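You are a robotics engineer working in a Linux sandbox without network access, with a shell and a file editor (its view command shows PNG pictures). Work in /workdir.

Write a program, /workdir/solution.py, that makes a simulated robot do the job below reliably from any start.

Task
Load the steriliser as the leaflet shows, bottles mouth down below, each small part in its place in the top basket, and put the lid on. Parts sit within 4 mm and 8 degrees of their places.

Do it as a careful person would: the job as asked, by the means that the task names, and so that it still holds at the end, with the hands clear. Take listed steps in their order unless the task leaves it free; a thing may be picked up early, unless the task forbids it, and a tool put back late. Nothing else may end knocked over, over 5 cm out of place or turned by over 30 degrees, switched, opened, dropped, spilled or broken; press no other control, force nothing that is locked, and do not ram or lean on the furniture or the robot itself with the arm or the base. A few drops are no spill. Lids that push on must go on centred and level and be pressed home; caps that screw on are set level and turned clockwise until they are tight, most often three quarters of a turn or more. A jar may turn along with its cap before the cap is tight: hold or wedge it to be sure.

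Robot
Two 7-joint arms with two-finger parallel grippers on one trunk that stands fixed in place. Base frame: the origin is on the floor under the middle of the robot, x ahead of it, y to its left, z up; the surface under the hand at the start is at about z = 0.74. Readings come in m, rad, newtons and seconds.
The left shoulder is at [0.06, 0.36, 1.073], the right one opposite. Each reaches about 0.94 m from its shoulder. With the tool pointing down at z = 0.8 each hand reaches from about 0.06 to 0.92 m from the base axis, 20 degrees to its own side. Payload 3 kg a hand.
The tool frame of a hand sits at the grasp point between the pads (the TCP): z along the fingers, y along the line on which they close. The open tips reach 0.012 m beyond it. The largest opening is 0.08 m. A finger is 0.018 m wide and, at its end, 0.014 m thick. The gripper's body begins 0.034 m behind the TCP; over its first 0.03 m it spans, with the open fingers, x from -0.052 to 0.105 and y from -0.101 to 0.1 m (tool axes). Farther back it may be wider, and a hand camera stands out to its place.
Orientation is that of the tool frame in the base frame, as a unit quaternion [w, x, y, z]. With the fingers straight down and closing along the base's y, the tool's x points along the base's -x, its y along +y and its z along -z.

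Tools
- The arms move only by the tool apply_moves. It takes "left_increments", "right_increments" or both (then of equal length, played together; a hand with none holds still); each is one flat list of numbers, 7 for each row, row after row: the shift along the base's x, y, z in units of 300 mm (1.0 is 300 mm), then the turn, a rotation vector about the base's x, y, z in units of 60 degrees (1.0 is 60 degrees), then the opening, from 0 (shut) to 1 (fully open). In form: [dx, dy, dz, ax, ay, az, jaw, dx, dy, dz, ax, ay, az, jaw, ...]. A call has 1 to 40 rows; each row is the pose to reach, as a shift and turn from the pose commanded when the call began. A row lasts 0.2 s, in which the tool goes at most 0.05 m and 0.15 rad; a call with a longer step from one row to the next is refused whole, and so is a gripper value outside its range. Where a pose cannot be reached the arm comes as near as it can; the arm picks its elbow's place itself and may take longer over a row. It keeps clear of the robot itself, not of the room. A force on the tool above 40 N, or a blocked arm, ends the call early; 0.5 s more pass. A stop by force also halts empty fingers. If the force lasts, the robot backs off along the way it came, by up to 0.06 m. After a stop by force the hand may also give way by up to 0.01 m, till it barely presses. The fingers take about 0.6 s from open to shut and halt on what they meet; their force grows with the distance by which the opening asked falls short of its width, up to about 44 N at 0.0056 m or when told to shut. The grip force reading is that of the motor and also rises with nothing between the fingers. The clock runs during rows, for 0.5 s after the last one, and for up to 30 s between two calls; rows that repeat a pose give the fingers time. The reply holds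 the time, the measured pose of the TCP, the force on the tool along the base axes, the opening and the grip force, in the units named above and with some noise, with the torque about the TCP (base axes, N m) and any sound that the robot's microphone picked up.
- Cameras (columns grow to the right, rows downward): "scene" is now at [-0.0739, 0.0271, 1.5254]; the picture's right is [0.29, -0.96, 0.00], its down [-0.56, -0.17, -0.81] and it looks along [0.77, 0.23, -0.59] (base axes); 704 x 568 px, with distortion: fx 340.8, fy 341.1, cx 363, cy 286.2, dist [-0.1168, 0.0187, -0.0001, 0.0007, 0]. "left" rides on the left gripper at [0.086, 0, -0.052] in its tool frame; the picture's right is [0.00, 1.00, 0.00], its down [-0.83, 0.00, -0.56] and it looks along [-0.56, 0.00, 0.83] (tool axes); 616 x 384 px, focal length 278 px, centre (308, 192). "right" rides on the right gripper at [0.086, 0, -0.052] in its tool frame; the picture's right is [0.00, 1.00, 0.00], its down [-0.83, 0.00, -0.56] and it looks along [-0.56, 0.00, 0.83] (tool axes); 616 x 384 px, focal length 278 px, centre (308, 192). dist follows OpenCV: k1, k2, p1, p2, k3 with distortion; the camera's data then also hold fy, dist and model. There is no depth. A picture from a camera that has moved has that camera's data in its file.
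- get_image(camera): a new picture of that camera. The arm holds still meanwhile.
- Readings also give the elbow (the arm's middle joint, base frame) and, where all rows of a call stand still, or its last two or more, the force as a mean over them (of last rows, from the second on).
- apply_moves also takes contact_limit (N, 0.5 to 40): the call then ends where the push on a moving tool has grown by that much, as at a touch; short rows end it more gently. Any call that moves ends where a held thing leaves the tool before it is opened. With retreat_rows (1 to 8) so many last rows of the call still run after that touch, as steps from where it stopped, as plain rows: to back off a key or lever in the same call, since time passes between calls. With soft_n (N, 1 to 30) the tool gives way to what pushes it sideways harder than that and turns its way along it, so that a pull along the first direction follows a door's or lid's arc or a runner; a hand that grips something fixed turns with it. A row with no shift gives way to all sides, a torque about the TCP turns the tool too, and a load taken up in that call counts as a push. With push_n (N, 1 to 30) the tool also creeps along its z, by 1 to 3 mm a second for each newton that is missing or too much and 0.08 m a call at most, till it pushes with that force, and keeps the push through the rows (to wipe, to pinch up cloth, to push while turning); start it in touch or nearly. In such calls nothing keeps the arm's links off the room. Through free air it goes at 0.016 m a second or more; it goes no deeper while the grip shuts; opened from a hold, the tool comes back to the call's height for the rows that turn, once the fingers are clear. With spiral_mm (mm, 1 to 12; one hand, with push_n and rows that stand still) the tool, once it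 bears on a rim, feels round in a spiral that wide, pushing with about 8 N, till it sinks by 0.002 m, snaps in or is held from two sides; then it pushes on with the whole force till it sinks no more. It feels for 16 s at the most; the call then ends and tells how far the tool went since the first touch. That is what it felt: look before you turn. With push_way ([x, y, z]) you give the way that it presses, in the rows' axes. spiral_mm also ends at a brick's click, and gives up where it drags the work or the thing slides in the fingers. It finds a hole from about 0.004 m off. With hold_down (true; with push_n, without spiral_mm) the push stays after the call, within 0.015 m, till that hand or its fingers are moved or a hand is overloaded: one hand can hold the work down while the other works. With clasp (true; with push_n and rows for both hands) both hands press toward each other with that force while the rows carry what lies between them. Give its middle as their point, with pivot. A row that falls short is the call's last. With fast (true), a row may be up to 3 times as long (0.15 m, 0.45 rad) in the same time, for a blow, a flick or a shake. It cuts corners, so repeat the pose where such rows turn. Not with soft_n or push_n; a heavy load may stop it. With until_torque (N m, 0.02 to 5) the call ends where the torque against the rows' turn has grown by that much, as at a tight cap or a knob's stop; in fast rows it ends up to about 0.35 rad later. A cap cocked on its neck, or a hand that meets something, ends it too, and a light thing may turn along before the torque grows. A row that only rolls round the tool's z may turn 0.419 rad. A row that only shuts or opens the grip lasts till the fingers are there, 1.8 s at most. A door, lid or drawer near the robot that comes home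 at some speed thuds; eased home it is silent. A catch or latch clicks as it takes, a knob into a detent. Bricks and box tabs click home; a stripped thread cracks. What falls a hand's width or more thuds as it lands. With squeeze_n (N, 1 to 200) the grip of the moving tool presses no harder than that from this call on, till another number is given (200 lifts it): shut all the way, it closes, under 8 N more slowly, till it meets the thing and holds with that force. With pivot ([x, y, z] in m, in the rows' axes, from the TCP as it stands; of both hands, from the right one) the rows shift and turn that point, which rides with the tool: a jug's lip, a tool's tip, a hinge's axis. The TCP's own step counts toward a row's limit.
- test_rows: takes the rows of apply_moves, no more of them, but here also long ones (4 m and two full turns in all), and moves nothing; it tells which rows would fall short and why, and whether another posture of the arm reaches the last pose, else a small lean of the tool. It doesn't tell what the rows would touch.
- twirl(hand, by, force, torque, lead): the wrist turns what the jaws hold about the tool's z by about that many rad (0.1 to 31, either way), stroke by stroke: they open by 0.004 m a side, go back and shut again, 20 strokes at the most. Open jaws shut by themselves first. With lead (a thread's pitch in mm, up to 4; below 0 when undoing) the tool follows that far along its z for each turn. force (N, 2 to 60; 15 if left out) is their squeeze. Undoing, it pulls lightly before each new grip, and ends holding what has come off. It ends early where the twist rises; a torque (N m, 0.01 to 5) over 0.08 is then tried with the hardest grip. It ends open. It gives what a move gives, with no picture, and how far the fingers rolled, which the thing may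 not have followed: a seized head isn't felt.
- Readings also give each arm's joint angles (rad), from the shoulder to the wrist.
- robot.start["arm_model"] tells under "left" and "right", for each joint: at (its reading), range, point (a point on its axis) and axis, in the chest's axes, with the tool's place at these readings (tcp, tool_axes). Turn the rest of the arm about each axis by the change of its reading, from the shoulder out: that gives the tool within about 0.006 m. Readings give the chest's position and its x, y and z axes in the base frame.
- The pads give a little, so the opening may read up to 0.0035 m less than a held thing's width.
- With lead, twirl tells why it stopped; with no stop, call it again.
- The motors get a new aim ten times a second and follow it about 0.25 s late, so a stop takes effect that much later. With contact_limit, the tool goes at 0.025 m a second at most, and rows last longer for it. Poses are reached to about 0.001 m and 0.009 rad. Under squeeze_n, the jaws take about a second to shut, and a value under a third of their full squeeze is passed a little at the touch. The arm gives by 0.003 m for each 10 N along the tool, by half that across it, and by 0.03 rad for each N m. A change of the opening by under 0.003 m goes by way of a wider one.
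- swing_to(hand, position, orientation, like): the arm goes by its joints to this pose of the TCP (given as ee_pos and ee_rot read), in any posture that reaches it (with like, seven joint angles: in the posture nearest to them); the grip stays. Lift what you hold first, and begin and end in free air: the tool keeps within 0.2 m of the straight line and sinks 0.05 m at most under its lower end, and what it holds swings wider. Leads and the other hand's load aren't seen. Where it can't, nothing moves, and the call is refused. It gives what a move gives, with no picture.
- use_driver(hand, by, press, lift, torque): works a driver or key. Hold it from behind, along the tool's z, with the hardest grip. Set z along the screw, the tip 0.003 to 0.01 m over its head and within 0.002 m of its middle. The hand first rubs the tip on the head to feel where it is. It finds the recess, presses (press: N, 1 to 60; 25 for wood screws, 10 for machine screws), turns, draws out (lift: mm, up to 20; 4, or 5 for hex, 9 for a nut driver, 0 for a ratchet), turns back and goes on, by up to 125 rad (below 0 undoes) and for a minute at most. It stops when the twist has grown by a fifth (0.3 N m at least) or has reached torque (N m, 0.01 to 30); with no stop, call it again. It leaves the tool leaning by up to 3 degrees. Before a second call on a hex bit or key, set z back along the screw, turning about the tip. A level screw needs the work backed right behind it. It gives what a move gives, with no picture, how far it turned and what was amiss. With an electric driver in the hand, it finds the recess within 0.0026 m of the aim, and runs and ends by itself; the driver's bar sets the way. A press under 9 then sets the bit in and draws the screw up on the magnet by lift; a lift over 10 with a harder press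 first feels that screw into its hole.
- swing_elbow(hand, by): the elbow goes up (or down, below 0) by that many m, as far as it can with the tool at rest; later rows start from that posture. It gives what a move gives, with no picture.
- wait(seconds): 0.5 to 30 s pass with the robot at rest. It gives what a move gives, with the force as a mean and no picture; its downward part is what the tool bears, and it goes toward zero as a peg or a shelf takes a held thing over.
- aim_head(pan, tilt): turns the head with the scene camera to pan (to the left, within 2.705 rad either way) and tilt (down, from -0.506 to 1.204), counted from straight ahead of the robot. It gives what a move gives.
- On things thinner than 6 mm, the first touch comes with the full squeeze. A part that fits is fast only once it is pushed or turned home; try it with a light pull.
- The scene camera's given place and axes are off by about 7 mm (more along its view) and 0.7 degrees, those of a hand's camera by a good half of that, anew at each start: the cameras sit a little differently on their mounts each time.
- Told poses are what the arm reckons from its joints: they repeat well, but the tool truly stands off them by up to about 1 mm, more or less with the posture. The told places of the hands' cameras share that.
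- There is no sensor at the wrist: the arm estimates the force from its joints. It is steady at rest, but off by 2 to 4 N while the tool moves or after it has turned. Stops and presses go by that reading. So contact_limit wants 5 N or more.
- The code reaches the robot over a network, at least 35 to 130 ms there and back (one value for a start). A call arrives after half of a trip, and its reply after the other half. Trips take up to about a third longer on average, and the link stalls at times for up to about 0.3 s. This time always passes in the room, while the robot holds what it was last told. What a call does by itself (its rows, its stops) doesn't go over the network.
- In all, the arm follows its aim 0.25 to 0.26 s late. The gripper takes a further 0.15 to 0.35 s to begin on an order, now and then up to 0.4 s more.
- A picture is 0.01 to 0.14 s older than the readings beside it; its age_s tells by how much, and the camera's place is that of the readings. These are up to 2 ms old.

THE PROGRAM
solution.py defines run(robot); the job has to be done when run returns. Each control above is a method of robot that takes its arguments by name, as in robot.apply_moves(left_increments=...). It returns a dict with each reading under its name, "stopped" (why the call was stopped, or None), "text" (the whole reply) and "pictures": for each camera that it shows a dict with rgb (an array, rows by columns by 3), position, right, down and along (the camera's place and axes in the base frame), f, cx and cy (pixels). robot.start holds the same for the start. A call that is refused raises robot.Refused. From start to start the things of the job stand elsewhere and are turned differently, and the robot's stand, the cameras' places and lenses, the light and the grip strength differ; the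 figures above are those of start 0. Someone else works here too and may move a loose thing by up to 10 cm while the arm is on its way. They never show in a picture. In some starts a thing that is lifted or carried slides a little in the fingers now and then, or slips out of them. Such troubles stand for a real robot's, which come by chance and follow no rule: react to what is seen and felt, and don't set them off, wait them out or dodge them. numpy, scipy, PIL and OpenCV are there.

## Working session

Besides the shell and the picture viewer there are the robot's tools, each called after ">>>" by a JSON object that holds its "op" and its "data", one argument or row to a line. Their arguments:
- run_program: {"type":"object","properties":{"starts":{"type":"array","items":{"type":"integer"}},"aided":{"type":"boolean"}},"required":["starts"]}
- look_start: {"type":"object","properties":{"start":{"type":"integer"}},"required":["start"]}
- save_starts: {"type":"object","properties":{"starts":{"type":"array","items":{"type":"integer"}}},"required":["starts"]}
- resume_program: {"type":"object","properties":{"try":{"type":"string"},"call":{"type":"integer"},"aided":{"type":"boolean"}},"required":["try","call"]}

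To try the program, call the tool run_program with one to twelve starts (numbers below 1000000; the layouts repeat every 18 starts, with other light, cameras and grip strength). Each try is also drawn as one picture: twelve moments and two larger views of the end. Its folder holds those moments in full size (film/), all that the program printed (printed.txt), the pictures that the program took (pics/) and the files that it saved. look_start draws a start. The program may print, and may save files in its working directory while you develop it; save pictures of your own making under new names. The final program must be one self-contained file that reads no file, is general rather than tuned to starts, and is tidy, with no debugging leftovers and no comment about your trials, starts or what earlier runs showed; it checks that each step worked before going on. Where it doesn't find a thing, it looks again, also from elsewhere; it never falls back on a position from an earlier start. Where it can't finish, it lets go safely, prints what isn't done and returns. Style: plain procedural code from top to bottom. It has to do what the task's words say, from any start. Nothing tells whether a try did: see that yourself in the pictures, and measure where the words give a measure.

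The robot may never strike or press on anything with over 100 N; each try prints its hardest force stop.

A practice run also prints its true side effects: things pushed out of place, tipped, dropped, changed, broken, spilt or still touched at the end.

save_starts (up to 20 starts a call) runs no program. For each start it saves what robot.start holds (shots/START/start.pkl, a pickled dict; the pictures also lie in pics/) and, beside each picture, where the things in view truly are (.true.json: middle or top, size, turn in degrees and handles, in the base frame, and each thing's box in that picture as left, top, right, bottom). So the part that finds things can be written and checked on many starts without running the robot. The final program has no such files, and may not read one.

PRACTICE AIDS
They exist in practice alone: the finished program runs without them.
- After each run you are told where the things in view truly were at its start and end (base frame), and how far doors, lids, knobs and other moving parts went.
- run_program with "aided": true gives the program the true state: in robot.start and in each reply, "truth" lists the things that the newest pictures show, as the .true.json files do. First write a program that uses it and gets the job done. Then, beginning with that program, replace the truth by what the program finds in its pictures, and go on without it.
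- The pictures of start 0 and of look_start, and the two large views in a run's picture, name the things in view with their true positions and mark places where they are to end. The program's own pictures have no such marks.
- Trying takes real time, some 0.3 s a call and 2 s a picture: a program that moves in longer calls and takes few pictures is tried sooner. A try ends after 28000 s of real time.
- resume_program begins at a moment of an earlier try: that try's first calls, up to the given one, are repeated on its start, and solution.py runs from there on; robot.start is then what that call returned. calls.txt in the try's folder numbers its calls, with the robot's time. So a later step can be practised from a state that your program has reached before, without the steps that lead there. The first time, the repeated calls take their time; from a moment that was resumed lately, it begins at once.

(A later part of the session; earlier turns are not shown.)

```bash
cd /workdir && cat build.sh && wc -l src/*.py && cat src/z_dev.py
```

```text
#!/bin/bash
cd /workdir/src
if [ "$1" = final ]; then cat [a-y]_*.py > ../solution.py; else cat [a-z]_*.py > ../solution.py; fi
python3 -c "import ast;ast.parse(open('/workdir/solution.py').read())" && wc -l ../solution.py
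  220 src/a_shapes.py
   91 src/b_hand.py
  279 src/c_vision.py
  228 src/d_motion.py
  185 src/e_find.py
  238 src/f_plan.py
  218 src/g_job.py
   90 src/z_dev.py
 1549 total


def _watch():
    import time
    G = globals()
    def wrap_fn(name, after):
        inner = G[name]
        def outer(*a, **k):
            t0 = time.process_time(); pre = [(x.pos, x.rot) for x in a if hasattr(x, 'rot')]
            r = inner(*a, **k)
            after(r, pre, time.process_time() - t0, *a, **k)
            return r
        G[name] = outer
    last = {}
    wrap_fn('fit_best', lambda r, pre, dt, *a, **k: last.update(score=r))
    def tr(r, pre, dt, job, t, pictures, freedom):
        d = t.pos - pre[0][0]; s = Rotation.from_matrix(t.rot @ pre[0][1].T).as_rotvec(degrees=True)
        if t.hand: d, s = d @ job.tool[t.hand][1], s @ job.tool[t.hand][1]
        print('   %s %s %.2f%s' % ('in hand' if t.hand else 'track%d' % len(pictures), t.kind, evidence(job, t, pictures) if r else last['score'], '' if r else ' UNSEEN'), d.round(1), s.round(1))
    wrap_fn('track', tr)
    wrap_fn('plan_pick', lambda p, pre, dt, job, kind, seat: print(kind, p.hand, p.thing.pos.round(), 'lean %.0f' % lean(p.thing), seat[1][:2], 'cost %.0f tip %g+%g yaw %g tilt %g w %.0f cpu %.1f' % (p.cost, p.tip, p.lift, p.yaw, p.tilt, p.width, dt)))
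    wrap_fn('plan_seating', lambda p, pre, dt, job, hand, seat: last.update(seating=p))
    def lg(r, pre, dt, job, hand, opening):
        p = last.pop('seating', None)
        if p is not None: print('   let go', (job.tool[hand][0] - p[0][:3]).round(1), 'drop', p[1], 'yaw %.0f tilt %.0f' % tuple(p[0][3:]))
        else: print('   let go at', job.pose[hand].round())
    wrap_fn('let_go', lg)
    for name in ('find_part', 'find_large'):
        wrap_fn(name, lambda r, pre, dt, job, t, *a: print('FIND', t.kind, 'lost' if t.lost else 'found', '%.2f' % last.get('score', 0), t.pos.round(1), 'lean %.0f head %.0f cpu %.0f' % (lean(t), heading(t), dt)))
    def lo(r, pre, dt, job, target):
        out = []
        for t in job.things:
            if t.kind in SEATS and t.on is not None and t.on.kind == SEATS[t.kind][0]:
                s = min(seats(job, t.kind), key=lambda s: np.linalg.norm(seat_pos(s) - t.pos)); o = middle(t) - seat_pos(s) - HEIGHTS[t.kind] / 2 * UP
                out.append('%s %.1f/%.1f/%.1f' % (t.kind[:2], np.linalg.norm(o[:2]), o[2], lean(t)))
        print('LOOK', target.round(), 'cpu %.0f' % dt, ' '.join(out))
    wrap_fn('look_over', lo)
    def sv(r, pre, dt, job):
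        print('left', job.mount['left'].round(2)); print(job.mount['right'].round(2)); print('survey cpu %.0f' % dt, [(t.kind, t.pos.round(1).tolist(), round(heading(t))) for t in job.things[:5]])
    wrap_fn('survey', sv)
    wrap_fn('begin', lambda r, *a: G.update(JOB=r))
_watch()


def _drops(seed, count, kinds):
    rng = np.random.default_rng(seed); G = globals(); inner = G['move']
    todo = {k: int(rng.integers(PARTS.get(k, 1))) for k in rng.choice(kinds, count, replace=False)}; seen = {}
    def outer(job, hand, poses, opening=None, **options):
        held = job.held[hand]
        if held is not None and not options and len(poses) > 6 and held[0].kind in todo:
            ids = seen.setdefault(held[0].kind, [])
            if id(held[0]) not in ids: ids.append(id(held[0]))
            if len(ids) - 1 == todo[held[0].kind]:
                del todo[held[0].kind]
                path = subdivide(np.r_[[job.pose[hand]], poses], 5, 90); path = path[:max(3, int(len(path) * rng.uniform(0.05, 1)))]
                inner(job, hand, path[1:]); print('DROP', held[0].kind, held[0].pos.round())
                set_jaws(job, hand, job.width[hand] + 16); set_jaws(job, hand, job.width[hand] + 12); set_jaws(job, hand, 0)
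                return False
        return inner(job, hand, poses, opening, **options)
    G['move'] = outer
DROPS = (2, ('bottle', 'basket', 'lid'))


_run = run
def run(robot):
    import pickle, traceback, time
    log = []
    if DROPS[0]: _drops(int(abs(robot.start['left_ee_pos'][0] * 1e4 + robot.start['right_ee_pos'][1] * 1e6)) + int(robot.start['pictures']['left']['rgb'].sum()), *DROPS)
    class Rec:
        start = robot.start
        Refused = robot.Refused
        def __getattr__(self, name):
            def call(**kw):
                r = getattr(robot, name)(**kw)
                slim = dict(r)
                if r.get('pictures'):
                    slim['pictures'] = {c: {**p, 'rgb': cv2.imencode('.png', p['rgb'])[1]} for c, p in r['pictures'].items()}
                log.append((name, kw, slim))
                extra = [l for l in r.get('text', '').split('\n') if not l.startswith(('stops so far', 'left_', 'right_', 'chest', 'head', 'time_s', 'left joints', 'right joints'))] if name == 'apply_moves' else [name] * (name != 'get_image')
                extra = [l for l in extra if l and 'changed by as much as was asked' not in l]
                if extra: print('  #%d' % len(log), r.get('time_s'), ' | '.join(extra)[:260])
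                return r
            return call
    try:
        rec = Rec(); _run(rec)
    except Exception:
        print(traceback.format_exc()[-1200:])
    pickle.dump((robot.start, log), open('log.pkl', 'wb'))
    print('calls', len(log), 'time', [r['time_s'] for n, k, r in log if 'time_s' in r][-1:], 'cpu %.0f' % time.process_time())
    print(' ' * 2600)
```

```bash
cd /workdir && cat src/a_shapes.py src/b_hand.py
```

```text
"""Loads the steriliser in the leaflet's order: bottles, basket, rings, teats, soothers, hoods, lid.

Lengths are in millimetres and angles in degrees. A hand's pose is (x, y, z, yaw, tilt): its fingers always close
along a level line, and the tilt leans the hand about that line. Things are found by fitting their known shapes
to the pictures of the hand cameras.
"""
from itertools import product
from types import SimpleNamespace

import cv2
import numpy as np
from scipy.spatial.transform import Rotation

TABLE = 740.0
UP = np.array([0.0, 0.0, 1.0])


class Upset(Exception):
    """A step went wrong, but may work after a new look."""


class GiveUp(Exception):
    """The job cannot be finished; the message says why."""


# ---------------------------------------------------------------------------------------------------- shapes

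def turn(axes, angles):
    return Rotation.from_euler(axes, angles, degrees=True).as_matrix()


def unit(vectors):
    return vectors / np.maximum(np.linalg.norm(vectors, axis=-1, keepdims=True), 1e-9)


def wrap(angle, period=360):
    return (angle + period / 2) % period - period / 2


def mirrored(u, v):
    return sorted({(a * u, b * v) for a in (-1, 1) for b in (-1, 1)})


def circuit(core, radius, spacing):
    """Points round the rectangle with half sides `core`, and the outward direction at each."""
    corners = np.array([(1, 1), (-1, 1), (-1, -1), (1, -1)]) * core
    spine, angles = [], []
    for quarter, (a, b) in enumerate(zip(corners, np.roll(corners, -1, 0))):
        arc, side = int(1.6 * radius / spacing) + 3, int(np.linalg.norm(b - a) / spacing)
        spine += [a] * arc + list(np.linspace(a, b, side, endpoint=False))
        angles += list(quarter + np.arange(arc) / arc) + [quarter + 1] * side
    angles = np.array(angles) * np.pi / 2
    return np.array(spine), np.c_[np.cos(angles), np.sin(angles)]


def solid(colour, profile, at=(0, 0), core=(0, 0), creases=()):
    """A closed profile of (radius, height) corners swept round a point, or round the rectangle `core`.

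    `creases` numbers the corners that show as an edge even where both of their sides are in view.
    """
    corners, core = np.array(profile, float), np.array(core, float)
    pieces = [np.linspace(a, b, int(np.linalg.norm(b - a) / 2.5) + 1, endpoint=False)
              for a, b in zip(corners, np.roll(corners, -1, 0))]
    nodes = np.concatenate(pieces)
    step = np.roll(nodes, -1, 0) - nodes
    normal = unit(step[:, ::-1] * (1, -1))
    convex = ((np.roll(normal, 1, 0) * step).sum(1) < -1e-6) & (nodes[:, 0] > 0)
    crease = np.isin(np.arange(len(nodes)), np.cumsum([0] + [len(piece) for piece in pieces])[list(creases)])
    radius = corners[:, 0].max()
    low, high = np.r_[at - core - radius, corners[:, 1].min()], np.r_[at + core + radius, corners[:, 1].max()]

    section = np.zeros((int(4 * (high[2] - low[2])) + 2, int(4 * radius) + 3), np.uint8)
    cv2.fillPoly(section, [np.round(4 * (corners - (0, low[2]))).astype(np.int32)], 1)

    spine, out = circuit(core, radius, 2)
    hoops = [np.c_[at + spine + r * out, np.full(len(out), z)] for r, z in nodes if r > 0]
    flat = np.mgrid[-core[0]:core[0] + 1:2, -core[1]:core[1] + 1:2].reshape(2, -1).T + at
    faces = [np.c_[flat, np.full(len(flat), z)] for r, z in corners if r == 0]

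    spine, out = circuit(core, radius, 3)
    return SimpleNamespace(colour=colour, at=np.array(at), core=core, nodes=nodes, step=step, normal=normal,
                           convex=convex, crease=crease, spine=spine + at, out=out, low=low, high=high,
                           section=section > 0, skin=np.concatenate(hoops + faces))


def pegs(colour, profile, places, creases=()):
    return [solid(colour, profile, at, creases=creases) for at in places]


TRAY = (118, 73)
SHAPES = {
    'mat': [solid('blue', [(0, 0), (12, 0), (14, 3), (13.5, 9.5), (0, 4)], core=(135.5, 150)),
            *pegs(None, [(0, 4), (10.6, 4), (10.6, 26), (5, 46), (0, 46)], [(u, 128) for u in (-108, -36, 36, 108)]),
            *pegs(None, [(8, 4), (10, 4), (10, 31), (8, 31)], [(-108, -128), (-36, -128)])],
    'leaflet': [solid('white', [(0, -3), (1, -3), (1, 0), (0, 0)], at=(0, 148), core=(209, 148))],
    'base': [solid('white', [(0, 0), (20.5, 0), (22, 2), (22, 150.5), (22, 156), (19, 156), (19, 150.5), (19, 45.5),
                             (0, 45.5)], core=TRAY, creases=[3, 6]),
             *pegs('green', [(0, 45.5), (11.6, 45.5), (11.6, 67), (5.5, 90), (0, 90)], mirrored(72, 40))],
    'basket': [solid('green', [(0, 0), (15, 0), (18, 5.5), (22, 5.5), (22, 30), (19, 30), (19, 7), (15, 3.6),
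                               (0, 3.6)], core=TRAY, creases=[4, 5]),
               solid('white', [(0, 3.6), (9, 3.6), (9, 48), (10.65, 48), (10.65, 54), (0, 54)]),
               *pegs('white', [(0, 3.6), (16.3, 3.6), (16.3, 11), (11.5, 17.8), (0, 17.8)], mirrored(104, 56), [3]),
               *pegs('tan', [(0, 3.6), (6.5, 3.6), (6.5, 8.8), (3.9, 13.8), (0, 13.8)], mirrored(52, 56)),
               *pegs('tan', [(0, 3.6), (10.3, 3.6), (10.3, 17.8), (8.4, 29.5), (0, 29.5)],
                     mirrored(52, 0) + mirrored(0, 56), [3]),
               *pegs('pink', [(8.2, 3.6), (9.7, 3.6), (9.7, 31), (8.2, 31)], mirrored(104, 0))],
    'lid': [solid('white', [(19, 5.4), (22, 5.4), (22, 9.5), (19, 9.5)], core=TRAY),
            solid('clear', [(0, 0), (18, 0), (20, 36), (17, 39.5), (0, 39.5)], core=TRAY),
            solid('green', [(0, 39.5), (15.7, 39.5), (15, 48), (15, 56), (17.2, 58.5), (17.2, 62.8), (0, 62.8)])],
    'bottle': [solid('white', [(0, 0), (16.4, 0), (17, 15), (22.5, 27), (24, 33), (24, 97), (22.8, 99.2), (20.5, 100),
                               (0, 100)], creases=[6]),
               solid('orange', [(0, 34), (24.1, 34), (24.1, 46), (0, 46)], creases=[2])],
    'ring': [solid('orange', [(17, 0), (20.9, 0), (21, 11.2), (18.6, 12), (18.6, 19.2), (17.8, 20.2), (11.6, 20.2),
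                              (11.6, 16.5), (17, 16.5)], creases=[6])],
    'teat': [solid('tan', [(0, 0), (14.8, 0), (15.8, 1.2), (15.6, 2.8), (11.6, 2.8), (11.4, 13.7), (8.1, 19), (5.4, 23),
                           (5.1, 28), (5.7, 33), (4.2, 36.8), (0, 38.2)])],
    'soother': [solid('pink', [(0, 26), (17.1, 26), (17.8, 27), (17.8, 29), (17, 30), (8.4, 30), (8.3, 40.4),
                               (6.4, 41.7), (0, 41.8)]),
                solid('tan', [(0, 0.7), (3.6, 2.3), (6, 6), (6.2, 10), (4.5, 16), (4.5, 26), (0, 26)])],
    'hood': [solid('white', [(0, 0), (20.65, 0), (20, 20), (17.7, 32), (15.6, 38), (12.6, 41), (0, 42.5)])],
}
PARTS = {'bottle': 4, 'ring': 4, 'teat': 4, 'soother': 2, 'hood': 4}    # the round things, and how many there are
SKINS = {kind: np.concatenate([s.skin for s in solids]) for kind, solids in SHAPES.items()}
HEIGHTS = {kind: points[:, 2].max() for kind, points in SKINS.items()}


def new_thing(kind, pos, rot, lost=False):
    """`pos` is its foot, `on` what it was put on, `hand` the hand that holds it; a `lost` thing has to be looked for."""
    return SimpleNamespace(kind=kind, pos=np.array(pos, float), rot=rot, on=None, hand=None, lost=lost)


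def heading(thing):
    return np.degrees(np.arctan2(thing.rot[1, 0], thing.rot[0, 0]))


def lean(thing):
    return np.degrees(np.arccos(np.clip(thing.rot[2, 2], -1, 1)))


def middle(thing):
    return thing.pos + HEIGHTS[thing.kind] / 2 * thing.rot[:, 2]


def skin(thing):
    return thing.pos + SKINS[thing.kind] @ thing.rot.T


def pierced(shape, starts, ways, nearest):
    """Which rays, counted from `nearest` along their way, pass through the solid."""
    safe = np.where(abs(ways) < 1e-6, 1e-6, ways)
    a, b = (shape.low - starts) / safe, (shape.high - starts) / safe
    enter, leave = np.maximum(np.minimum(a, b).max(1), nearest), np.maximum(a, b).min(1)
    hit = enter < leave
    if hit.any():
        along = np.linspace(enter[hit], leave[hit], int((leave - enter)[hit].max() / 2) + 3)
        points = starts[hit] + along[..., None] * ways[hit]
        radius = np.linalg.norm(np.maximum(abs(points[..., :2] - shape.at) - shape.core, 0), axis=-1)
        row = np.clip(4 * (points[..., 2] - shape.low[2]), 0, shape.section.shape[0] - 1).astype(int)
        column = np.minimum(4 * radius, shape.section.shape[1] - 1).astype(int)
        hit[hit] = shape.section[row, column].any(0)
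    return hit


def solid_edges(shape, eye):
    """Points of the solid that show as edges from `eye`, their directions, and the surface normals there."""
    nodes, step, normal, spine, out = shape.nodes, shape.step, shape.normal, shape.spine, shape.out

    def swept(planar, outward):
        return np.c_[planar[:, :1] * outward, planar[:, 1]]

    radial = ((eye[:2] - spine) * out).sum(1)
    facing = normal[:, :1] * (radial - nodes[:, :1]) + normal[:, 1:] * (eye[2] - nodes[:, 1:])
    front, front_before = facing > 0, np.roll(facing > 0, 1, 0)

    j, k = np.nonzero((front != front_before) & shape.convex[:, None] | front & front_before & shape.crease[:, None])
    rims = (np.c_[spine[k], np.zeros(len(k))] + swept(nodes[j], out[k]),
            np.c_[-out[k, 1], out[k, 0], np.zeros(len(k))], swept(normal[j] + normal[j - 1], out[k]))

    j, k = np.nonzero((front != np.roll(front, 1, 1)) & (normal[:, :1] > 0.05))
    share = (facing[j, k] / (facing[j, k] - facing[j, k - 1]))[:, None]
    between = unit(out[k] * (1 - share) + out[k - 1] * share)
    flanks = (np.c_[spine[k], np.zeros(len(k))] + swept(nodes[j] + step[j] / 2, between),
              swept(step[j], between), swept(normal[j], between))
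    return [np.concatenate(pair) for pair in zip(rims, flanks)]


def hidden(points, eye, things):
    """Which points lie behind an opaque solid, as seen from `eye`."""
    ways, behind = unit(eye - points), np.zeros(len(points), bool)
    for thing in things:
        starts, local_ways = (points - thing.pos) @ thing.rot, ways @ thing.rot
        for shape in SHAPES[thing.kind]:
            if shape.colour != 'clear':
                behind |= pierced(shape, starts, local_ways, 2.0)
    return behind


def outline(thing, eye, others=()):
    """A table, in the thing's frame, of those of its edge points that can be seen from `eye` past the others.

    `across` is square to the edge and to the line of sight; `border` marks where it leaves the solid's colour.
    """
    local_eye = (eye - thing.pos) @ thing.rot
    tables = []
    for shape in SHAPES[thing.kind]:
        if shape.colour in (None, 'clear'):
            continue
        points, directions, normals = solid_edges(shape, local_eye)
        sight = unit(local_eye - points)
        across = unit(np.cross(directions, sight))
        across *= np.sign((across * normals).sum(1, keepdims=True))
        table = np.zeros(len(points), [('point', float, 3), ('across', float, 3), ('normal', float, 3),
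                                       ('border', bool), ('colour', 'U6')])
        table['point'], table['across'], table['normal'], table['colour'] = points, across, unit(normals), shape.colour
        table['border'] = ~pierced(shape, points + 1.2 * across, sight, -np.inf)
        tables.append(table)
    table = np.concatenate(tables)
    lifted = table['point'] + 0.3 * table['normal'] + 0.6 * table['across']
    return table[~hidden(thing.pos + lifted @ thing.rot.T, eye, [thing, *others])]


# -------------------------------------------------------------------------------------------------- the hands

SIDES = {'left': 1, 'right': -1}
SHOULDERS = {hand: np.array([60.0, 360 * side, 1073]) for hand, side in SIDES.items()}
YAW_RANGE = {'left': (-195, 100), 'right': (-100, 195)}    # counted from the line between shoulder and hand
UPPER_ARM, FOREARM = 327.0, 393.0
USUAL_JOINTS = [0, -0.2, 0, 2.3, 0, 1.05, 0]
WIDEST = 80.0
CAMERA, SIGHT = np.array([86, 0, -52]), np.array([-0.64, 0, 0.77])    # in the tool's frame; a sight past the fingers


def tool_axes(poses):
    poses = np.asarray(poses, float)
    return turn('yz', poses[..., [4, 3]]) * (-1, 1, -1)


def hexahedron(bottom, top):
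    """The corners of a block that runs between two (x0, x1, y0, y1, z) rectangles."""
    return np.array([[[(x, y, face[4]) for y in face[2:4]] for x in face[:2]] for face in (bottom, top)], float)


def surface(block, spacing):
    """Points on the faces of a block."""
    for axis in range(3):
        a, b = block.take(0, axis), block.take(1, axis)
        block = np.linspace(a, b, int(np.linalg.norm(b - a, axis=-1).max() / spacing) + 2, axis=axis)
    inner = np.zeros(block.shape[:3], bool)
    inner[1:-1, 1:-1, 1:-1] = True
    return block[~inner]


def fingers(opening):
    tip = hexahedron((-9, 9, 0, 14, 11.5), (-9, 9, 0, 14, -6))
    link = hexahedron((-9, 9, 7, 14, -6), (-10.5, 10.5, 16, 27, -28))
    return [(block + (0, opening / 2, 0)) * (1, side, 1) for block in (tip, link) for side in (-1, 1)]


# Palm, the box behind it, camera, camera arm and wrist, each a few millimetres larger than it is.
HAND_BODY = np.concatenate([
    surface(hexahedron((-22, 22, -106, 106, -31), (-33, 33, -106, 106, -115)), 7),
    surface(hexahedron((-56, -25, -20, 20, -41), (-56, -25, -20, 20, -85)), 7),
    surface(hexahedron((72, 98, -19, 19, -45), (90, 116, -19, 19, -75)), 7),
    surface(hexahedron((60, 100, -10, 10, -66), (25, 60, -10, 10, -100)), 7),
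    [(50 * np.cos(a), 50 * np.sin(a), z) for a in np.arange(20) * np.pi / 10 for z in range(-295, -100, 20)]])


def hand_points(opening):
    return np.concatenate([HAND_BODY] + [surface(block, 5) for block in fingers(opening)])


def square_to(vectors, axes):
    """The direction of what is left of each vector without its part along the axis."""
    return unit(vectors - axes * (vectors * axes).sum(-1, keepdims=True))


def wrists(hand, poses, back=None):
    """Where the wrist joint is for each pose. The forearm runs `back` from there, by default to the shoulder."""
    along = tool_axes(poses)[..., 2]
    flange = poses[:, :3] - 207 * along
    return flange + 88 * square_to(SHOULDERS[hand] - flange if back is None else back, along)


def forearms(hand, poses):
    """The direction from the wrist back to the elbow, which the arm keeps up and a little outward."""
    arm = SHOULDERS[hand] - wrists(hand, poses)
    length = np.linalg.norm(arm, axis=1, keepdims=True)
    corner = np.arccos(np.clip((FOREARM ** 2 + length ** 2 - UPPER_ARM ** 2) / (2 * FOREARM * length), -1, 1)) + 0.21
    return np.cos(corner) * unit(arm) + np.sin(corner) * square_to(UP + (0, 0.1 * SIDES[hand], 0), unit(arm))


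def wrist_housing(hand, poses):
    """Points under the housing of the wrist joint, which juts out toward the robot's middle."""
    along, back = tool_axes(poses)[..., 2], forearms(hand, poses)
    axes = np.stack([SIDES[hand] * unit(np.cross(back, along)), square_to(back, along)], axis=1)
    spread = np.array(list(product(range(-40, 126, 15), range(-40, 41, 20))))
    return wrists(hand, poses, back)[:, None] + spread @ axes - 62 * UP


def strain(hand, poses, closest=280):
    """How far the wrist is inside the arm's reach; below zero where a pose cannot be taken."""
    length = np.linalg.norm(wrists(hand, poses) - SHOULDERS[hand], axis=1)
    yaw = poses[:, 3] - np.degrees(np.arctan2(poses[:, 1] - SHOULDERS[hand][1], poses[:, 0] - SHOULDERS[hand][0]))
    return np.min([UPPER_ARM + FOREARM - 12 - length, length - closest,
                   yaw - YAW_RANGE[hand][0], YAW_RANGE[hand][1] - yaw], axis=0)


def wrist_bend(hand, poses):
    """The sine of the angle by which the hand droops from the forearm. The joints wind up where it nears zero."""
    level = unit(np.cross(UP, wrists(hand, poses) - SHOULDERS[hand]))
    return (np.cross(tool_axes(poses)[..., 2], forearms(hand, poses)) * level).sum(1)
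```

```bash
cd /workdir && cat src/c_vision.py src/d_motion.py
```

```text
# ----------------------------------------------------------------------------------------------------- vision

# Each colour is a stretch in the plane (log red/green, log blue/green), from pale to deep.
COLOURS = {'white': ((0, 0), (-0.04, 0.03)), 'green': ((-0.2, -0.09), (-0.55, -0.24)),
           'blue': ((-0.3, 0.25), (-0.95, 0.52)), 'pink': ((0.28, 0.11), (0.7, 0.28)),
           'orange': ((0.42, -0.35), (0.58, -1.0)), 'tan': ((0.16, -0.25), (0.26, -0.6))}

# How freely a fit may shift (x, y, z) and turn (x, y, z) a thing.
ON_TABLE = np.array([20, 20, 0, 0, 0, 10.0])
STANDING = np.array([10, 10, 0.7, 0.3, 0.3, 5.0])
LOOSE = np.array([10, 10, 4, 8, 8, 8.0])
IN_FINGERS = np.array([1.5, 0.8, 5, 1.5, 2, 2.0])
MOUNT_ERROR = np.array([4, 4, 4, 0.5, 0.5, 0.5])

SEEN, SURE = 0.48, 0.68    # evidence from which a thing counts as seen, and from which no better fit is sought


def chroma(rgb):
    logs = np.log(rgb + 6)
    return logs[..., [0, 2]] - logs[..., 1:2]


def colour_cast(rgb):
    """The tint that the camera and the light give to grey things."""
    tints = chroma(cv2.blur(rgb.astype(np.float32), (5, 5)))[rgb.min(2) > 70]
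    cast = np.zeros(2)
    for radius in (0.2, 0.15, 0.1):
        cast = np.median(tints[np.linalg.norm(tints - cast, axis=1) < radius], axis=0)
    return cast


def edge_directions(smooth):
    """For each pixel a complex number: twice the angle of the edge through it, and up to 1 long if it is distinct."""
    slope = cv2.Sobel(smooth, -1, 1, 0) + 1j * cv2.Sobel(smooth, -1, 0, 1)
    square = (slope ** 2).sum(2)
    real, imaginary, power = (cv2.GaussianBlur(layer.astype(np.float32), (0, 0), 0.8)
                              for layer in (square.real, square.imag, (abs(slope) ** 2).sum(2)))
    return (real + 1j * imaginary) / (power + 3 * np.quantile(power, 0.25))


def new_picture(job, hand, shot, tool, opening):
    smooth = cv2.GaussianBlur(shot['rgb'].astype(np.float32), (0, 0), 0.7)
    tints = (chroma(smooth) - job.cast[hand]).astype(np.float32)
    mismatch = {}
    for colour, ends in COLOURS.items():
        pale, deep = np.array(ends, np.float32)
        share = np.clip((tints - pale) @ (deep - pale) / ((deep - pale) ** 2).sum(), 0, 1)
        mismatch[colour] = np.linalg.norm(tints - pale - share[..., None] * (deep - pale), axis=-1)
    axes = Rotation.from_matrix(np.array([shot['right'], shot['down'], shot['along']]).T).as_matrix()
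    return SimpleNamespace(hand=hand, smooth=smooth, light=np.log(smooth.mean(2) + 6), mismatch=mismatch,
                           grain=edge_directions(smooth), told=(1000 * np.array(shot['position']), axes),
                           f=shot['f'], centre=np.array([shot['cx'], shot['cy']]), tool=tool, opening=opening)


def aim(job, picture):
    """Sets the picture's viewpoint by the camera's true mount, and marks what the fingers leave free."""
    (position, axes), mount = picture.told, job.mount[picture.hand]
    picture.eye = position + axes @ mount[:3]
    picture.axes = axes @ Rotation.from_rotvec(mount[3:], degrees=True).as_matrix()
    free = np.zeros(picture.smooth.shape[:2], np.uint8)
    free[3:-3, 3:-3] = 1
    for block in fingers(picture.opening):
        corners = project(picture, picture.tool[0] + block.reshape(-1, 3) @ picture.tool[1].T)
        hull = cv2.convexHull(corners.astype(np.int32))
        cv2.fillConvexPoly(free, hull, 0)
        cv2.polylines(free, [hull], True, 0, 7)
    picture.free = free > 0
    return picture


def project(picture, points):
    seen = (points - picture.eye) @ picture.axes
    return picture.f * seen[..., :2] / np.maximum(seen[..., 2:], 1) + picture.centre


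def pixel(image, spots):
    columns = np.clip(spots[..., 0] + 0.5, 0, image.shape[1] - 1).astype(np.int32)
    rows = np.clip(spots[..., 1] + 0.5, 0, image.shape[0] - 1).astype(np.int32)
    return image[rows, columns]


def contrast(picture, colour, inner, outer):
    """From 0 to 1: how clearly the inner spots have the colour and the outer spots do not."""
    inside, outside = pixel(picture.mismatch[colour], inner), pixel(picture.mismatch[colour], outer)
    shading = np.minimum(abs(pixel(picture.light, inner) - pixel(picture.light, outer)) / 0.25, 0.6)
    return np.exp(-(inside / 0.25) ** 2) * np.clip((outside - inside) / 0.1 + shading, 0, 1)


def visible_edges(job, thing, picture):
    edges = outline(thing, picture.eye, [other for other in job.things if other is not thing and not other.lost])
    return edges[pixel(picture.free, project(picture, thing.pos + edges['point'] @ thing.rot.T))]


def match(thing, pictures, edges, shifts, blur):
    """For each shift of the thing, from 0 to 1: how well the colours along its outline agree with the pictures."""
    totals, counts = {}, {}
    for picture, table in zip(pictures, edges):
        for colour in np.unique(table['colour'][table['border']]):
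            rows = table[table['border'] & (table['colour'] == colour)]
            rows = rows[::len(rows) // 60 + 1]
            points = thing.pos + rows['point'] @ thing.rot.T + shifts[:, None]
            across = blur * rows['across'] @ thing.rot.T
            inner, outer = project(picture, points - across), project(picture, points + across)
            seen = pixel(picture.free, outer) & pixel(picture.free, inner)
            totals[colour] = totals.get(colour, 0) + (seen * contrast(picture, colour, inner, outer)).sum(1)
            counts[colour] = counts.get(colour, 0) + seen.sum(1)
    weights = {colour: np.minimum(count, 15) for colour, count in counts.items()}
    score = sum(weights[colour] * totals[colour] / (counts[colour] + 4) for colour in counts)
    return score / (sum(weights.values()) + 1e-6) + np.zeros(len(shifts))


def alignment(thing, pictures, edges, shifts):
    """For each shift of the thing, up to 1: how much of its outline lies along edges of the pictures."""
    total, count = np.zeros(len(shifts)), 4
    for picture, table in zip(pictures, edges):
        rows = table[::len(table) // 150 + 1]
        points = thing.pos + rows['point'] @ thing.rot.T
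        normals = unit(project(picture, points + rows['across'] @ thing.rot.T) - project(picture, points)) @ (1, -1j)
        spots = project(picture, points + shifts[:, None])
        seen = pixel(picture.free, spots)
        total += (seen * (pixel(picture.grain, spots) * normals ** 2).real).sum(1)
        count += seen.sum(1)
    return total / count


def evidence(job, thing, pictures):
    """Up to 1: how well the thing shows, by its edges and its colours, where it is believed to be."""
    edges, tints = [visible_edges(job, thing, picture) for picture in pictures], [0]
    for picture, table in zip(pictures, edges):
        for colour in COLOURS:
            rows = table[table['border'] & (table['colour'] == colour)]
            inner = project(picture, thing.pos + (rows['point'] - 1.5 * rows['across']) @ thing.rot.T)
            tints += list(np.exp(-(pixel(picture.mismatch[colour], inner) / 0.25) ** 2))
    return alignment(thing, pictures, edges, np.zeros((1, 3)))[0] * min(np.mean(tints) / 0.55, 1)


def in_view(job, thing, pictures):
    enough = 70 if thing.kind in PARTS else 250
    return sum(len(visible_edges(job, thing, picture)) for picture in pictures) > enough


def grid(half, step, axes=((1, 0, 0), (0, 1, 0))):
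    ticks = step * np.arange(-(half // step), half // step + 1)
    return np.array(list(product(ticks, ticks)), float) @ np.array(axes, float)


def best_shifts(starts, pictures, shifts, blur):
    """Each starting pose at the shift where it suits the pictures best, as (score, thing), the best first."""
    found = []
    for start in starts:
        edges = [outline(start, picture.eye) for picture in pictures]
        scores = match(start, pictures, edges, shifts, blur)
        if blur < 4:
            scores = (scores + alignment(start, pictures, edges, shifts)) / 2
        found.append((scores.max(), new_thing(start.kind, start.pos + shifts[scores.argmax()], start.rot)))
    return sorted(found, key=lambda pair: -pair[0])


def edge_offsets(picture, edges, spots, normals, reach):
    """How many pixels along its normal the picture's edge lies from each spot; NaN where there is none."""
    ticks = np.arange(-reach - 1, reach + 1.01, 0.25)
    line = spots[:, None] + normals[:, None] * ticks[:, None]
    sideways = normals[:, None, ::-1] * (1, -1)
    profile = sum(cv2.remap(picture.smooth, (line + side * sideways).astype(np.float32), None, cv2.INTER_LINEAR)
                  for side in (-1, 0, 1)) / 3
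    change = profile[:, 4:] - profile[:, :-4]
    strength = np.linalg.norm(change - 0.5 * change.mean(-1, keepdims=True), axis=-1)
    before, here, after, ticks, line = strength[:, :-2], strength[:, 1:-1], strength[:, 2:], ticks[3:-3], line[:, 3:-3]
    merit = np.sqrt(here) * (here >= before) * (here > after) * (here > 3) * np.exp(-0.5 * (ticks / reach) ** 2)
    for colour in np.unique(edges['colour'][edges['border']]):
        rows = edges['border'] & (edges['colour'] == colour)
        gap = 1.5 * normals[rows, None]
        merit[rows] *= 0.4 + contrast(picture, colour, line[rows] - gap, line[rows] + gap)
    best = np.arange(len(spots)), merit.argmax(1)
    fraction = (before[best] - after[best]) / np.minimum(before[best] - 2 * here[best] + after[best], -1e-6) / 8
    return np.where(merit[best] > 0, ticks[best[1]] + fraction, np.nan)


def edge_equations(thing, picture, edges, reach):
    """The measured edge points, their offsets, the offsets' change for a shift of the point, and their noise."""
    points = thing.pos + edges['point'] @ thing.rot.T
    spots = project(picture, points)
    normals = unit(project(picture, points + 0.1 * edges['across'] @ thing.rot.T) - spots)
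    offsets = edge_offsets(picture, edges, spots, normals, reach)
    scale = picture.f / ((points - picture.eye) @ picture.axes[:, 2])
    slopes = np.c_[normals, -(normals * (spots - picture.centre)).sum(1) / picture.f] @ picture.axes.T * scale[:, None]
    found = np.isfinite(offsets)
    return points[found], offsets[found], slopes[found], np.hypot(0.3, 0.25 * scale[found])


def twist_slopes(points, slopes, pivot, axes):
    return np.c_[slopes @ axes, np.radians(np.cross(points - pivot, slopes)) @ axes]


def fit(job, things, pictures, freedom, reaches=(4, 2.5, 2), frame=None, calibrate=False):
    """Moves the things, and with `calibrate` the camera's mount, until their edges lie on those of the pictures.

    `frame` is the pivot and the axes that `freedom` refers to; by default each thing's foot and the room's axes.
    """
    hand = pictures[0].hand
    edges = [[visible_edges(job, thing, picture) for picture in pictures] for thing in things]
    starts = [(thing.pos, thing.rot, *(frame or (thing.pos, np.eye(3)))) for thing in things]
    give = np.r_[np.tile(freedom, len(things)), MOUNT_ERROR * calibrate]
    mount, state = job.mount[hand], np.zeros(len(give))
    for reach in reaches:
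        blocks = []
        for (n, thing), (m, picture) in product(enumerate(things), enumerate(pictures)):
            if len(edges[n][m]):
                points, offsets, slopes, noise = edge_equations(thing, picture, edges[n][m], reach)
                block = np.zeros((len(points), len(give)))
                block[:, 6 * n:6 * n + 6] = twist_slopes(points, slopes, *starts[n][2:])
                block[:, -6:] = -twist_slopes(points, slopes, picture.eye, picture.axes)
                blocks.append((block * give, offsets, noise, 1 / (noise * np.sqrt(1 + len(points) / 40))))
        if not blocks:
            return
        matrix, offsets, noise, trust = (np.concatenate(column) for column in zip(*blocks))
        step = np.zeros(len(give))
        for width in (reach / 2, reach / 4, reach / 5, reach / 6):
            weights = trust ** 2 / (1 + ((offsets - matrix @ step) / np.hypot(width, noise)) ** 2) ** 2
            step = np.linalg.solve(matrix.T * weights @ matrix + np.eye(len(give)), matrix.T @ (weights * offsets) - state)
        state += step
        changes = (state * give).reshape(-1, 6)
        for thing, change, (pos, rot, pivot, axes) in zip(things, changes, starts):
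            spin = axes @ change[3:]
            if thing.kind in PARTS:
                spin -= rot[:, 2] * (spin @ rot[:, 2])
            spin = Rotation.from_rotvec(spin, degrees=True).as_matrix()
            relocate(job, thing, pivot + spin @ (pos - pivot) + axes @ change[:3], spin @ rot)
        if calibrate:
            job.mount[hand] = mount + changes[-1]
            for picture in pictures:
                aim(job, picture)


def relocate(job, thing, pos, rot):
    """Changes where the thing is believed to be, along with all that rests on it."""
    spin = rot @ thing.rot.T
    for other in job.things:
        if other.on is thing:
            relocate(job, other, pos + spin @ (other.pos - thing.pos), spin @ other.rot)
    thing.pos, thing.rot = pos, rot


def fit_best(job, thing, guesses, pictures, freedom, reaches, frame=None):
    """Fits the thing from each guess and leaves it at the best of the fits, whose evidence it returns."""
    fits = []
    for guess in guesses:
        relocate(job, thing, guess.pos, guess.rot)
        fit(job, [thing], pictures, freedom, reaches, frame)
        fits.append((evidence(job, thing, pictures), thing.pos, thing.rot))
    score, pos, rot = max(fits, key=lambda found: found[0])
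    relocate(job, thing, pos, rot)
    return score


def track(job, thing, pictures, freedom):
    """Refits a thing near where it is believed to be, standing or in the fingers. Tells whether it shows there."""
    before, frame, small = new_thing(thing.kind, thing.pos, thing.rot), None, thing.kind in PARTS
    searches = [(SURE, [before], grid(14, 2))]
    if thing.hand:    # it may have slid down between the pads; a small part's turn is rare, and easily imagined
        pivot, across = job.tool[thing.hand][0], job.tool[thing.hand][1][:, 1]
        frame, (step, enough) = (pivot, np.c_[np.cross(across, UP), across, UP]), (4, SEEN) if small else (1, SURE)
        spins = Rotation.from_rotvec(np.outer(np.arange(-6, 7) * step, across), degrees=True).as_matrix()
        turned = [new_thing(thing.kind, pivot + spin @ (before.pos - pivot), spin @ before.rot) for spin in spins]
        searches = [(SURE, [before], np.outer(np.arange(-14, 15), UP)), (enough, turned, grid(9, 1, frame[1].T[::2]))]
    score = fit_best(job, thing, [before], pictures, freedom, (4, 2.5, 2), frame)
    for enough, starts, shifts in searches:
        if score < enough:
            nearest = thing.pos, thing.rot
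            guesses = [guess for _, guess in best_shifts(starts, pictures, shifts, 2)[:4]] + [before]
            farther = fit_best(job, thing, guesses, pictures, freedom, (4, 2.5, 2), frame)
            if farther > score + (0.1 if small else 0.02):
                score = farther
            else:
                relocate(job, thing, *nearest)
    if score < SEEN:
        relocate(job, thing, before.pos, before.rot)
    return score >= SEEN

# ---------------------------------------------------------------------------------------------------- clearance

MAP_CORNER, MAP_SIZE, CELL = np.array([100.0, -900.0]), (520, 900), 2.0
WALL_X = 1035
SILL_X, SILL_Z = 800, 1090    # the window sill overhangs the table behind the steriliser and to its left


def disc(radius):
    return cv2.getStructuringElement(cv2.MORPH_ELLIPSE, (2 * round(radius / CELL) + 1,) * 2)


def relief(things):
    """The height of these things over each cell of the table."""
    heights = np.full(MAP_SIZE, TABLE, np.float32)
    for thing in things:
        points = skin(thing)
        np.maximum.at(heights, cells(points), points[:, 2].astype(np.float32))
    return heights


def height_map(job, margin, target=None):
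    """The height of whatever stands within `margin` of each cell. The thing to be picked gets no margin."""
    heights = relief(thing for thing in job.things if thing.hand is None and thing is not target)
    return np.maximum(cv2.dilate(heights, disc(margin)), relief([target] if target else []))


def cells(points):
    return tuple(np.clip((points[..., i] - MAP_CORNER[i]) / CELL, 0, MAP_SIZE[i] - 1).astype(np.int32) for i in (0, 1))


def in_room(hand, poses, points):
    """Where these points of the tool, and the underside of the wrist joint, are at each pose."""
    placed = poses[:, None, :3] + points @ tool_axes(poses).transpose(0, 2, 1)
    return np.concatenate([placed, wrist_housing(hand, poses)], axis=1)


def gaps(hand, poses, points, heights):
    """How far the tool could sink from each pose before it touched something."""
    placed = in_room(hand, poses, points)
    return (placed[..., 2] - heights[cells(placed)]).min(1)


def attainable(job, hand, poses, closest=280):
    """Which poses the arm can take without meeting the wall or the window sill."""
    placed = in_room(hand, poses, HAND_BODY[::3])
    x, y, z = placed.transpose(2, 0, 1)
    blocked = (x > WALL_X) | (x > SILL_X) & (z > SILL_Z) & (y > job.sill_end)
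    return (strain(hand, poses, closest) >= 0) & ~blocked.any(1)


def load_points(job, hand):
    """Points of the thing in this hand, in the tool's frame."""
    if job.held[hand] is None:
        return np.zeros((0, 3))
    thing, pos, rot = job.held[hand]
    points = SKINS[thing.kind]
    return pos + points[np.unique(np.round(points / 7), axis=0, return_index=True)[1]] @ rot.T


def subdivide(corners, length, angle):
    """Poses along the straight legs between the corners, at most `length` and `angle` apart."""
    legs = [corners[:1]]
    for a, b in zip(corners, corners[1:]):
        count = int(max(np.linalg.norm(b[:3] - a[:3]) / length, np.linalg.norm(b[3:5] - a[3:5]) / angle)) + 1
        legs.append(np.linspace(a, b, count + 1)[1:])
    return np.concatenate(legs)


def taut(heights):
    """The indices at which a string drawn over these heights rests on them."""
    rests = []
    for i, z in enumerate(heights):
        while len(rests) > 1 and ((heights[rests[-1]] - heights[rests[-2]]) * (i - rests[-2])
                                  <= (z - heights[rests[-2]]) * (rests[-1] - rests[-2])):
            rests.pop()
        rests.append(i)
    return rests


def route(job, hand, goal, opening):
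    """Poses that lead up, over whatever is in the way, and down to the goal; None if there is no such way."""
    start = job.pose[hand]
    points = np.concatenate([hand_points(opening), hand_points(job.width[hand]), load_points(job, hand)])
    for margin in (14, 4):
        heights = height_map(job, margin)
        for x in (np.inf, 720, 600, 480):
            corners = np.array([start, start, goal, goal])
            corners[1:3, 0] = np.minimum(corners[1:3, 0], x)
            path = subdivide(corners, 8, 3)
            needed = path[:, 2] - gaps(hand, path, points, heights) + 4 + margin
            needed[[0, -1]] = np.maximum(needed[[0, -1]], (start[2], goal[2]))
            rests = taut(needed)
            path[:, 2] = np.interp(np.arange(len(path)), rests, needed[rests])
            if attainable(job, hand, path[1:], closest=240).all():
                return np.concatenate([path, [goal]])
    return None


# ------------------------------------------------------------------------------------------------------- moving

PARKED = {'left': np.array([500.0, 450, 1070, 0, 5]), 'right': np.array([500.0, -400, 1070, 0, 5])}


def take_readings(job, reply):
    for hand in SHOULDERS:
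        axes = Rotation.from_quat(np.roll(reply[hand + '_ee_rot'], -1)).as_matrix()
        job.tool[hand] = pos, axes = 1000 * np.array(reply[hand + '_ee_pos']), axes
        job.width[hand], job.joints[hand] = 1000 * reply[hand + '_grip_width'], reply[hand + '_joint angles']
        if job.held[hand] is not None:
            thing, offset, rot = job.held[hand]
            relocate(job, thing, pos + axes @ offset, axes @ rot)


def adopt_reading(job, hand):
    """Takes the measured pose for the commanded one, as the robot does after a stop."""
    job.commanded[hand] = pos, axes = job.tool[hand]
    yaw = np.degrees(np.arctan2(-axes[0, 1], axes[1, 1]))
    yaw = job.pose[hand][3] + wrap(yaw - job.pose[hand][3])
    job.pose[hand] = np.r_[pos, yaw, np.degrees(np.arctan2(axes[2, 0], -axes[2, 2]))]


def thinned(path):
    """As few of the poses as keep to the path's corners and to the longest step of a row."""
    keep = [0]
    for i in range(2, len(path)):
        step, chord = path[i] - path[keep[-1]], np.linspace(path[keep[-1]], path[i], i - keep[-1] + 1)
        bend = np.linalg.norm(np.cross(path[keep[-1]:i, :3] - chord[0, :3], unit(step[:3])), axis=1).max()
        if np.linalg.norm(step[:3]) > 44 or np.linalg.norm(step[3:5]) > 7.5 or bend > 2:
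            keep.append(i - 1)
    return path[keep + [-1]]


def move(job, hand, poses, opening=None, **options):
    """Runs the hand through the poses and sets its opening from the second on. Tells whether it got to the end."""
    poses = np.array(poses, float)
    first = subdivide(np.array([job.pose[hand], poses[0]]), 35, 6)[1:]
    rest = thinned(subdivide(poses, 15, 3))[1:] if len(poses) > 1 else poses[:0]
    path = np.concatenate([first, poses[:1], rest, poses[-1:]])
    jaws = np.full(len(path), job.jaw[hand])
    if opening is not None:
        jaws[len(first):] = np.clip(opening, 0, WIDEST)
    while len(path):
        count = min(40, 1 + int((np.cumsum(np.linalg.norm(np.diff(path[:, 3:], axis=0), axis=1)) < 160).sum()))
        part, axes = path[:count], tool_axes(path[:count])
        pos, rot = job.commanded[hand]
        rows = np.c_[(part[:, :3] - pos) / 300, Rotation.from_matrix(axes @ rot.T).as_rotvec(degrees=True) / 60,
                     jaws[:count] / WIDEST]
        reply = job.robot.apply_moves(**{hand + '_increments': rows.ravel().tolist()}, **options)
        take_readings(job, reply)
        job.jaw[hand] = jaws[count - 1]
        short = np.linalg.norm(job.tool[hand][0] - part[-1, :3]) > 6 or abs(job.tool[hand][1] - axes[-1]).max() > 0.05
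        if reply['stopped'] or short:
            job.pose[hand] = part[np.linalg.norm(part[:, :3] - job.tool[hand][0], axis=1).argmin()]
            adopt_reading(job, hand)
            return False
        job.pose[hand], job.commanded[hand] = part[-1], (part[-1, :3], axes[-1])
        path, jaws = path[count:], jaws[count:]
    return True


def set_jaws(job, hand, opening, **options):
    job.jaw[hand] = float(np.clip(opening, 0, WIDEST))
    rows = [0, 0, 0, 0, 0, 0, job.jaw[hand] / WIDEST] * 2
    reply = job.robot.apply_moves(**{hand + '_increments': rows}, **options)
    take_readings(job, reply)
    if reply['stopped']:
        adopt_reading(job, hand)


def unwind(job, hand):
    """If the arm's joints have wound up, takes it into free air and swings it back to its usual posture."""
    joints = job.joints[hand]
    if max(abs(joints[0]), abs(joints[2])) < 1.5 and abs(joints[4]) < 2 and joints[5] > -0.2:
        return
    path = route(job, hand, PARKED[hand], job.width[hand])
    if path is not None:
        move(job, hand, path)
    orientation = np.roll(Rotation.from_matrix(tool_axes(PARKED[hand])).as_quat(), 1)
    take_readings(job, job.robot.swing_to(hand=hand, position=(PARKED[hand][:3] / 1000).tolist(),
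                                          orientation=orientation.tolist(), like=USUAL_JOINTS))
    job.pose[hand] = PARKED[hand]
    adopt_reading(job, hand)


def travel(job, hand, goal, opening):
    """Takes the empty hand to the goal, and tells whether it got there."""
    unwind(job, hand)
    path = route(job, hand, goal, opening)
    return path is not None and move(job, hand, path, opening)


def raised(pose, height):
    return pose + (0, 0, height, 0, 0)


def photograph(job, hand):
    shot = job.robot.get_image(camera=hand)['pictures'][hand]
    return aim(job, new_picture(job, hand, shot, job.tool[hand], job.width[hand]))


def park(job, hand):
    if np.linalg.norm(job.pose[hand] - PARKED[hand]) > 20:
        travel(job, hand, PARKED[hand], WIDEST)


def make_room(job, hand):
    park(job, 'left' if hand == 'right' else 'right')


def view(job, hand, target, yaw):
    """A picture of the target from above, with the empty hand at about this yaw; None if it cannot get there."""
    changes = np.array(list(product((0, -20, 20, -45, 45), (0, 12, -12, -24, 24), (0, -40, 40, 80))), float)
    yaws, tilts, distances = (changes[np.argsort(abs(changes) @ (1, 1.5, 0.3), kind='stable')] + (yaw, 6, 320)).T
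    poses = np.c_[np.zeros((len(yaws), 3)), yaws, tilts]
    poses[:, :3] = target - distances[:, None] * (tool_axes(poses) @ SIGHT) - tool_axes(poses) @ CAMERA
    free = attainable(job, hand, poses) & (gaps(hand, poses, hand_points(WIDEST), height_map(job, 50)) > 30)
    for pose in poses[free & (poses[:, 2] > 960) & (wrist_bend(hand, poses) > 0.3)][:3]:
        if travel(job, hand, pose, WIDEST):
            return photograph(job, hand)
    return None


def views(job, hand, plan):
    """The pictures of those (target, yaw) pairs that the hand can get to."""
    make_room(job, hand)
    pictures = [view(job, hand, target, yaw) for target, yaw in plan]
    return [picture for picture in pictures if picture is not None]
```

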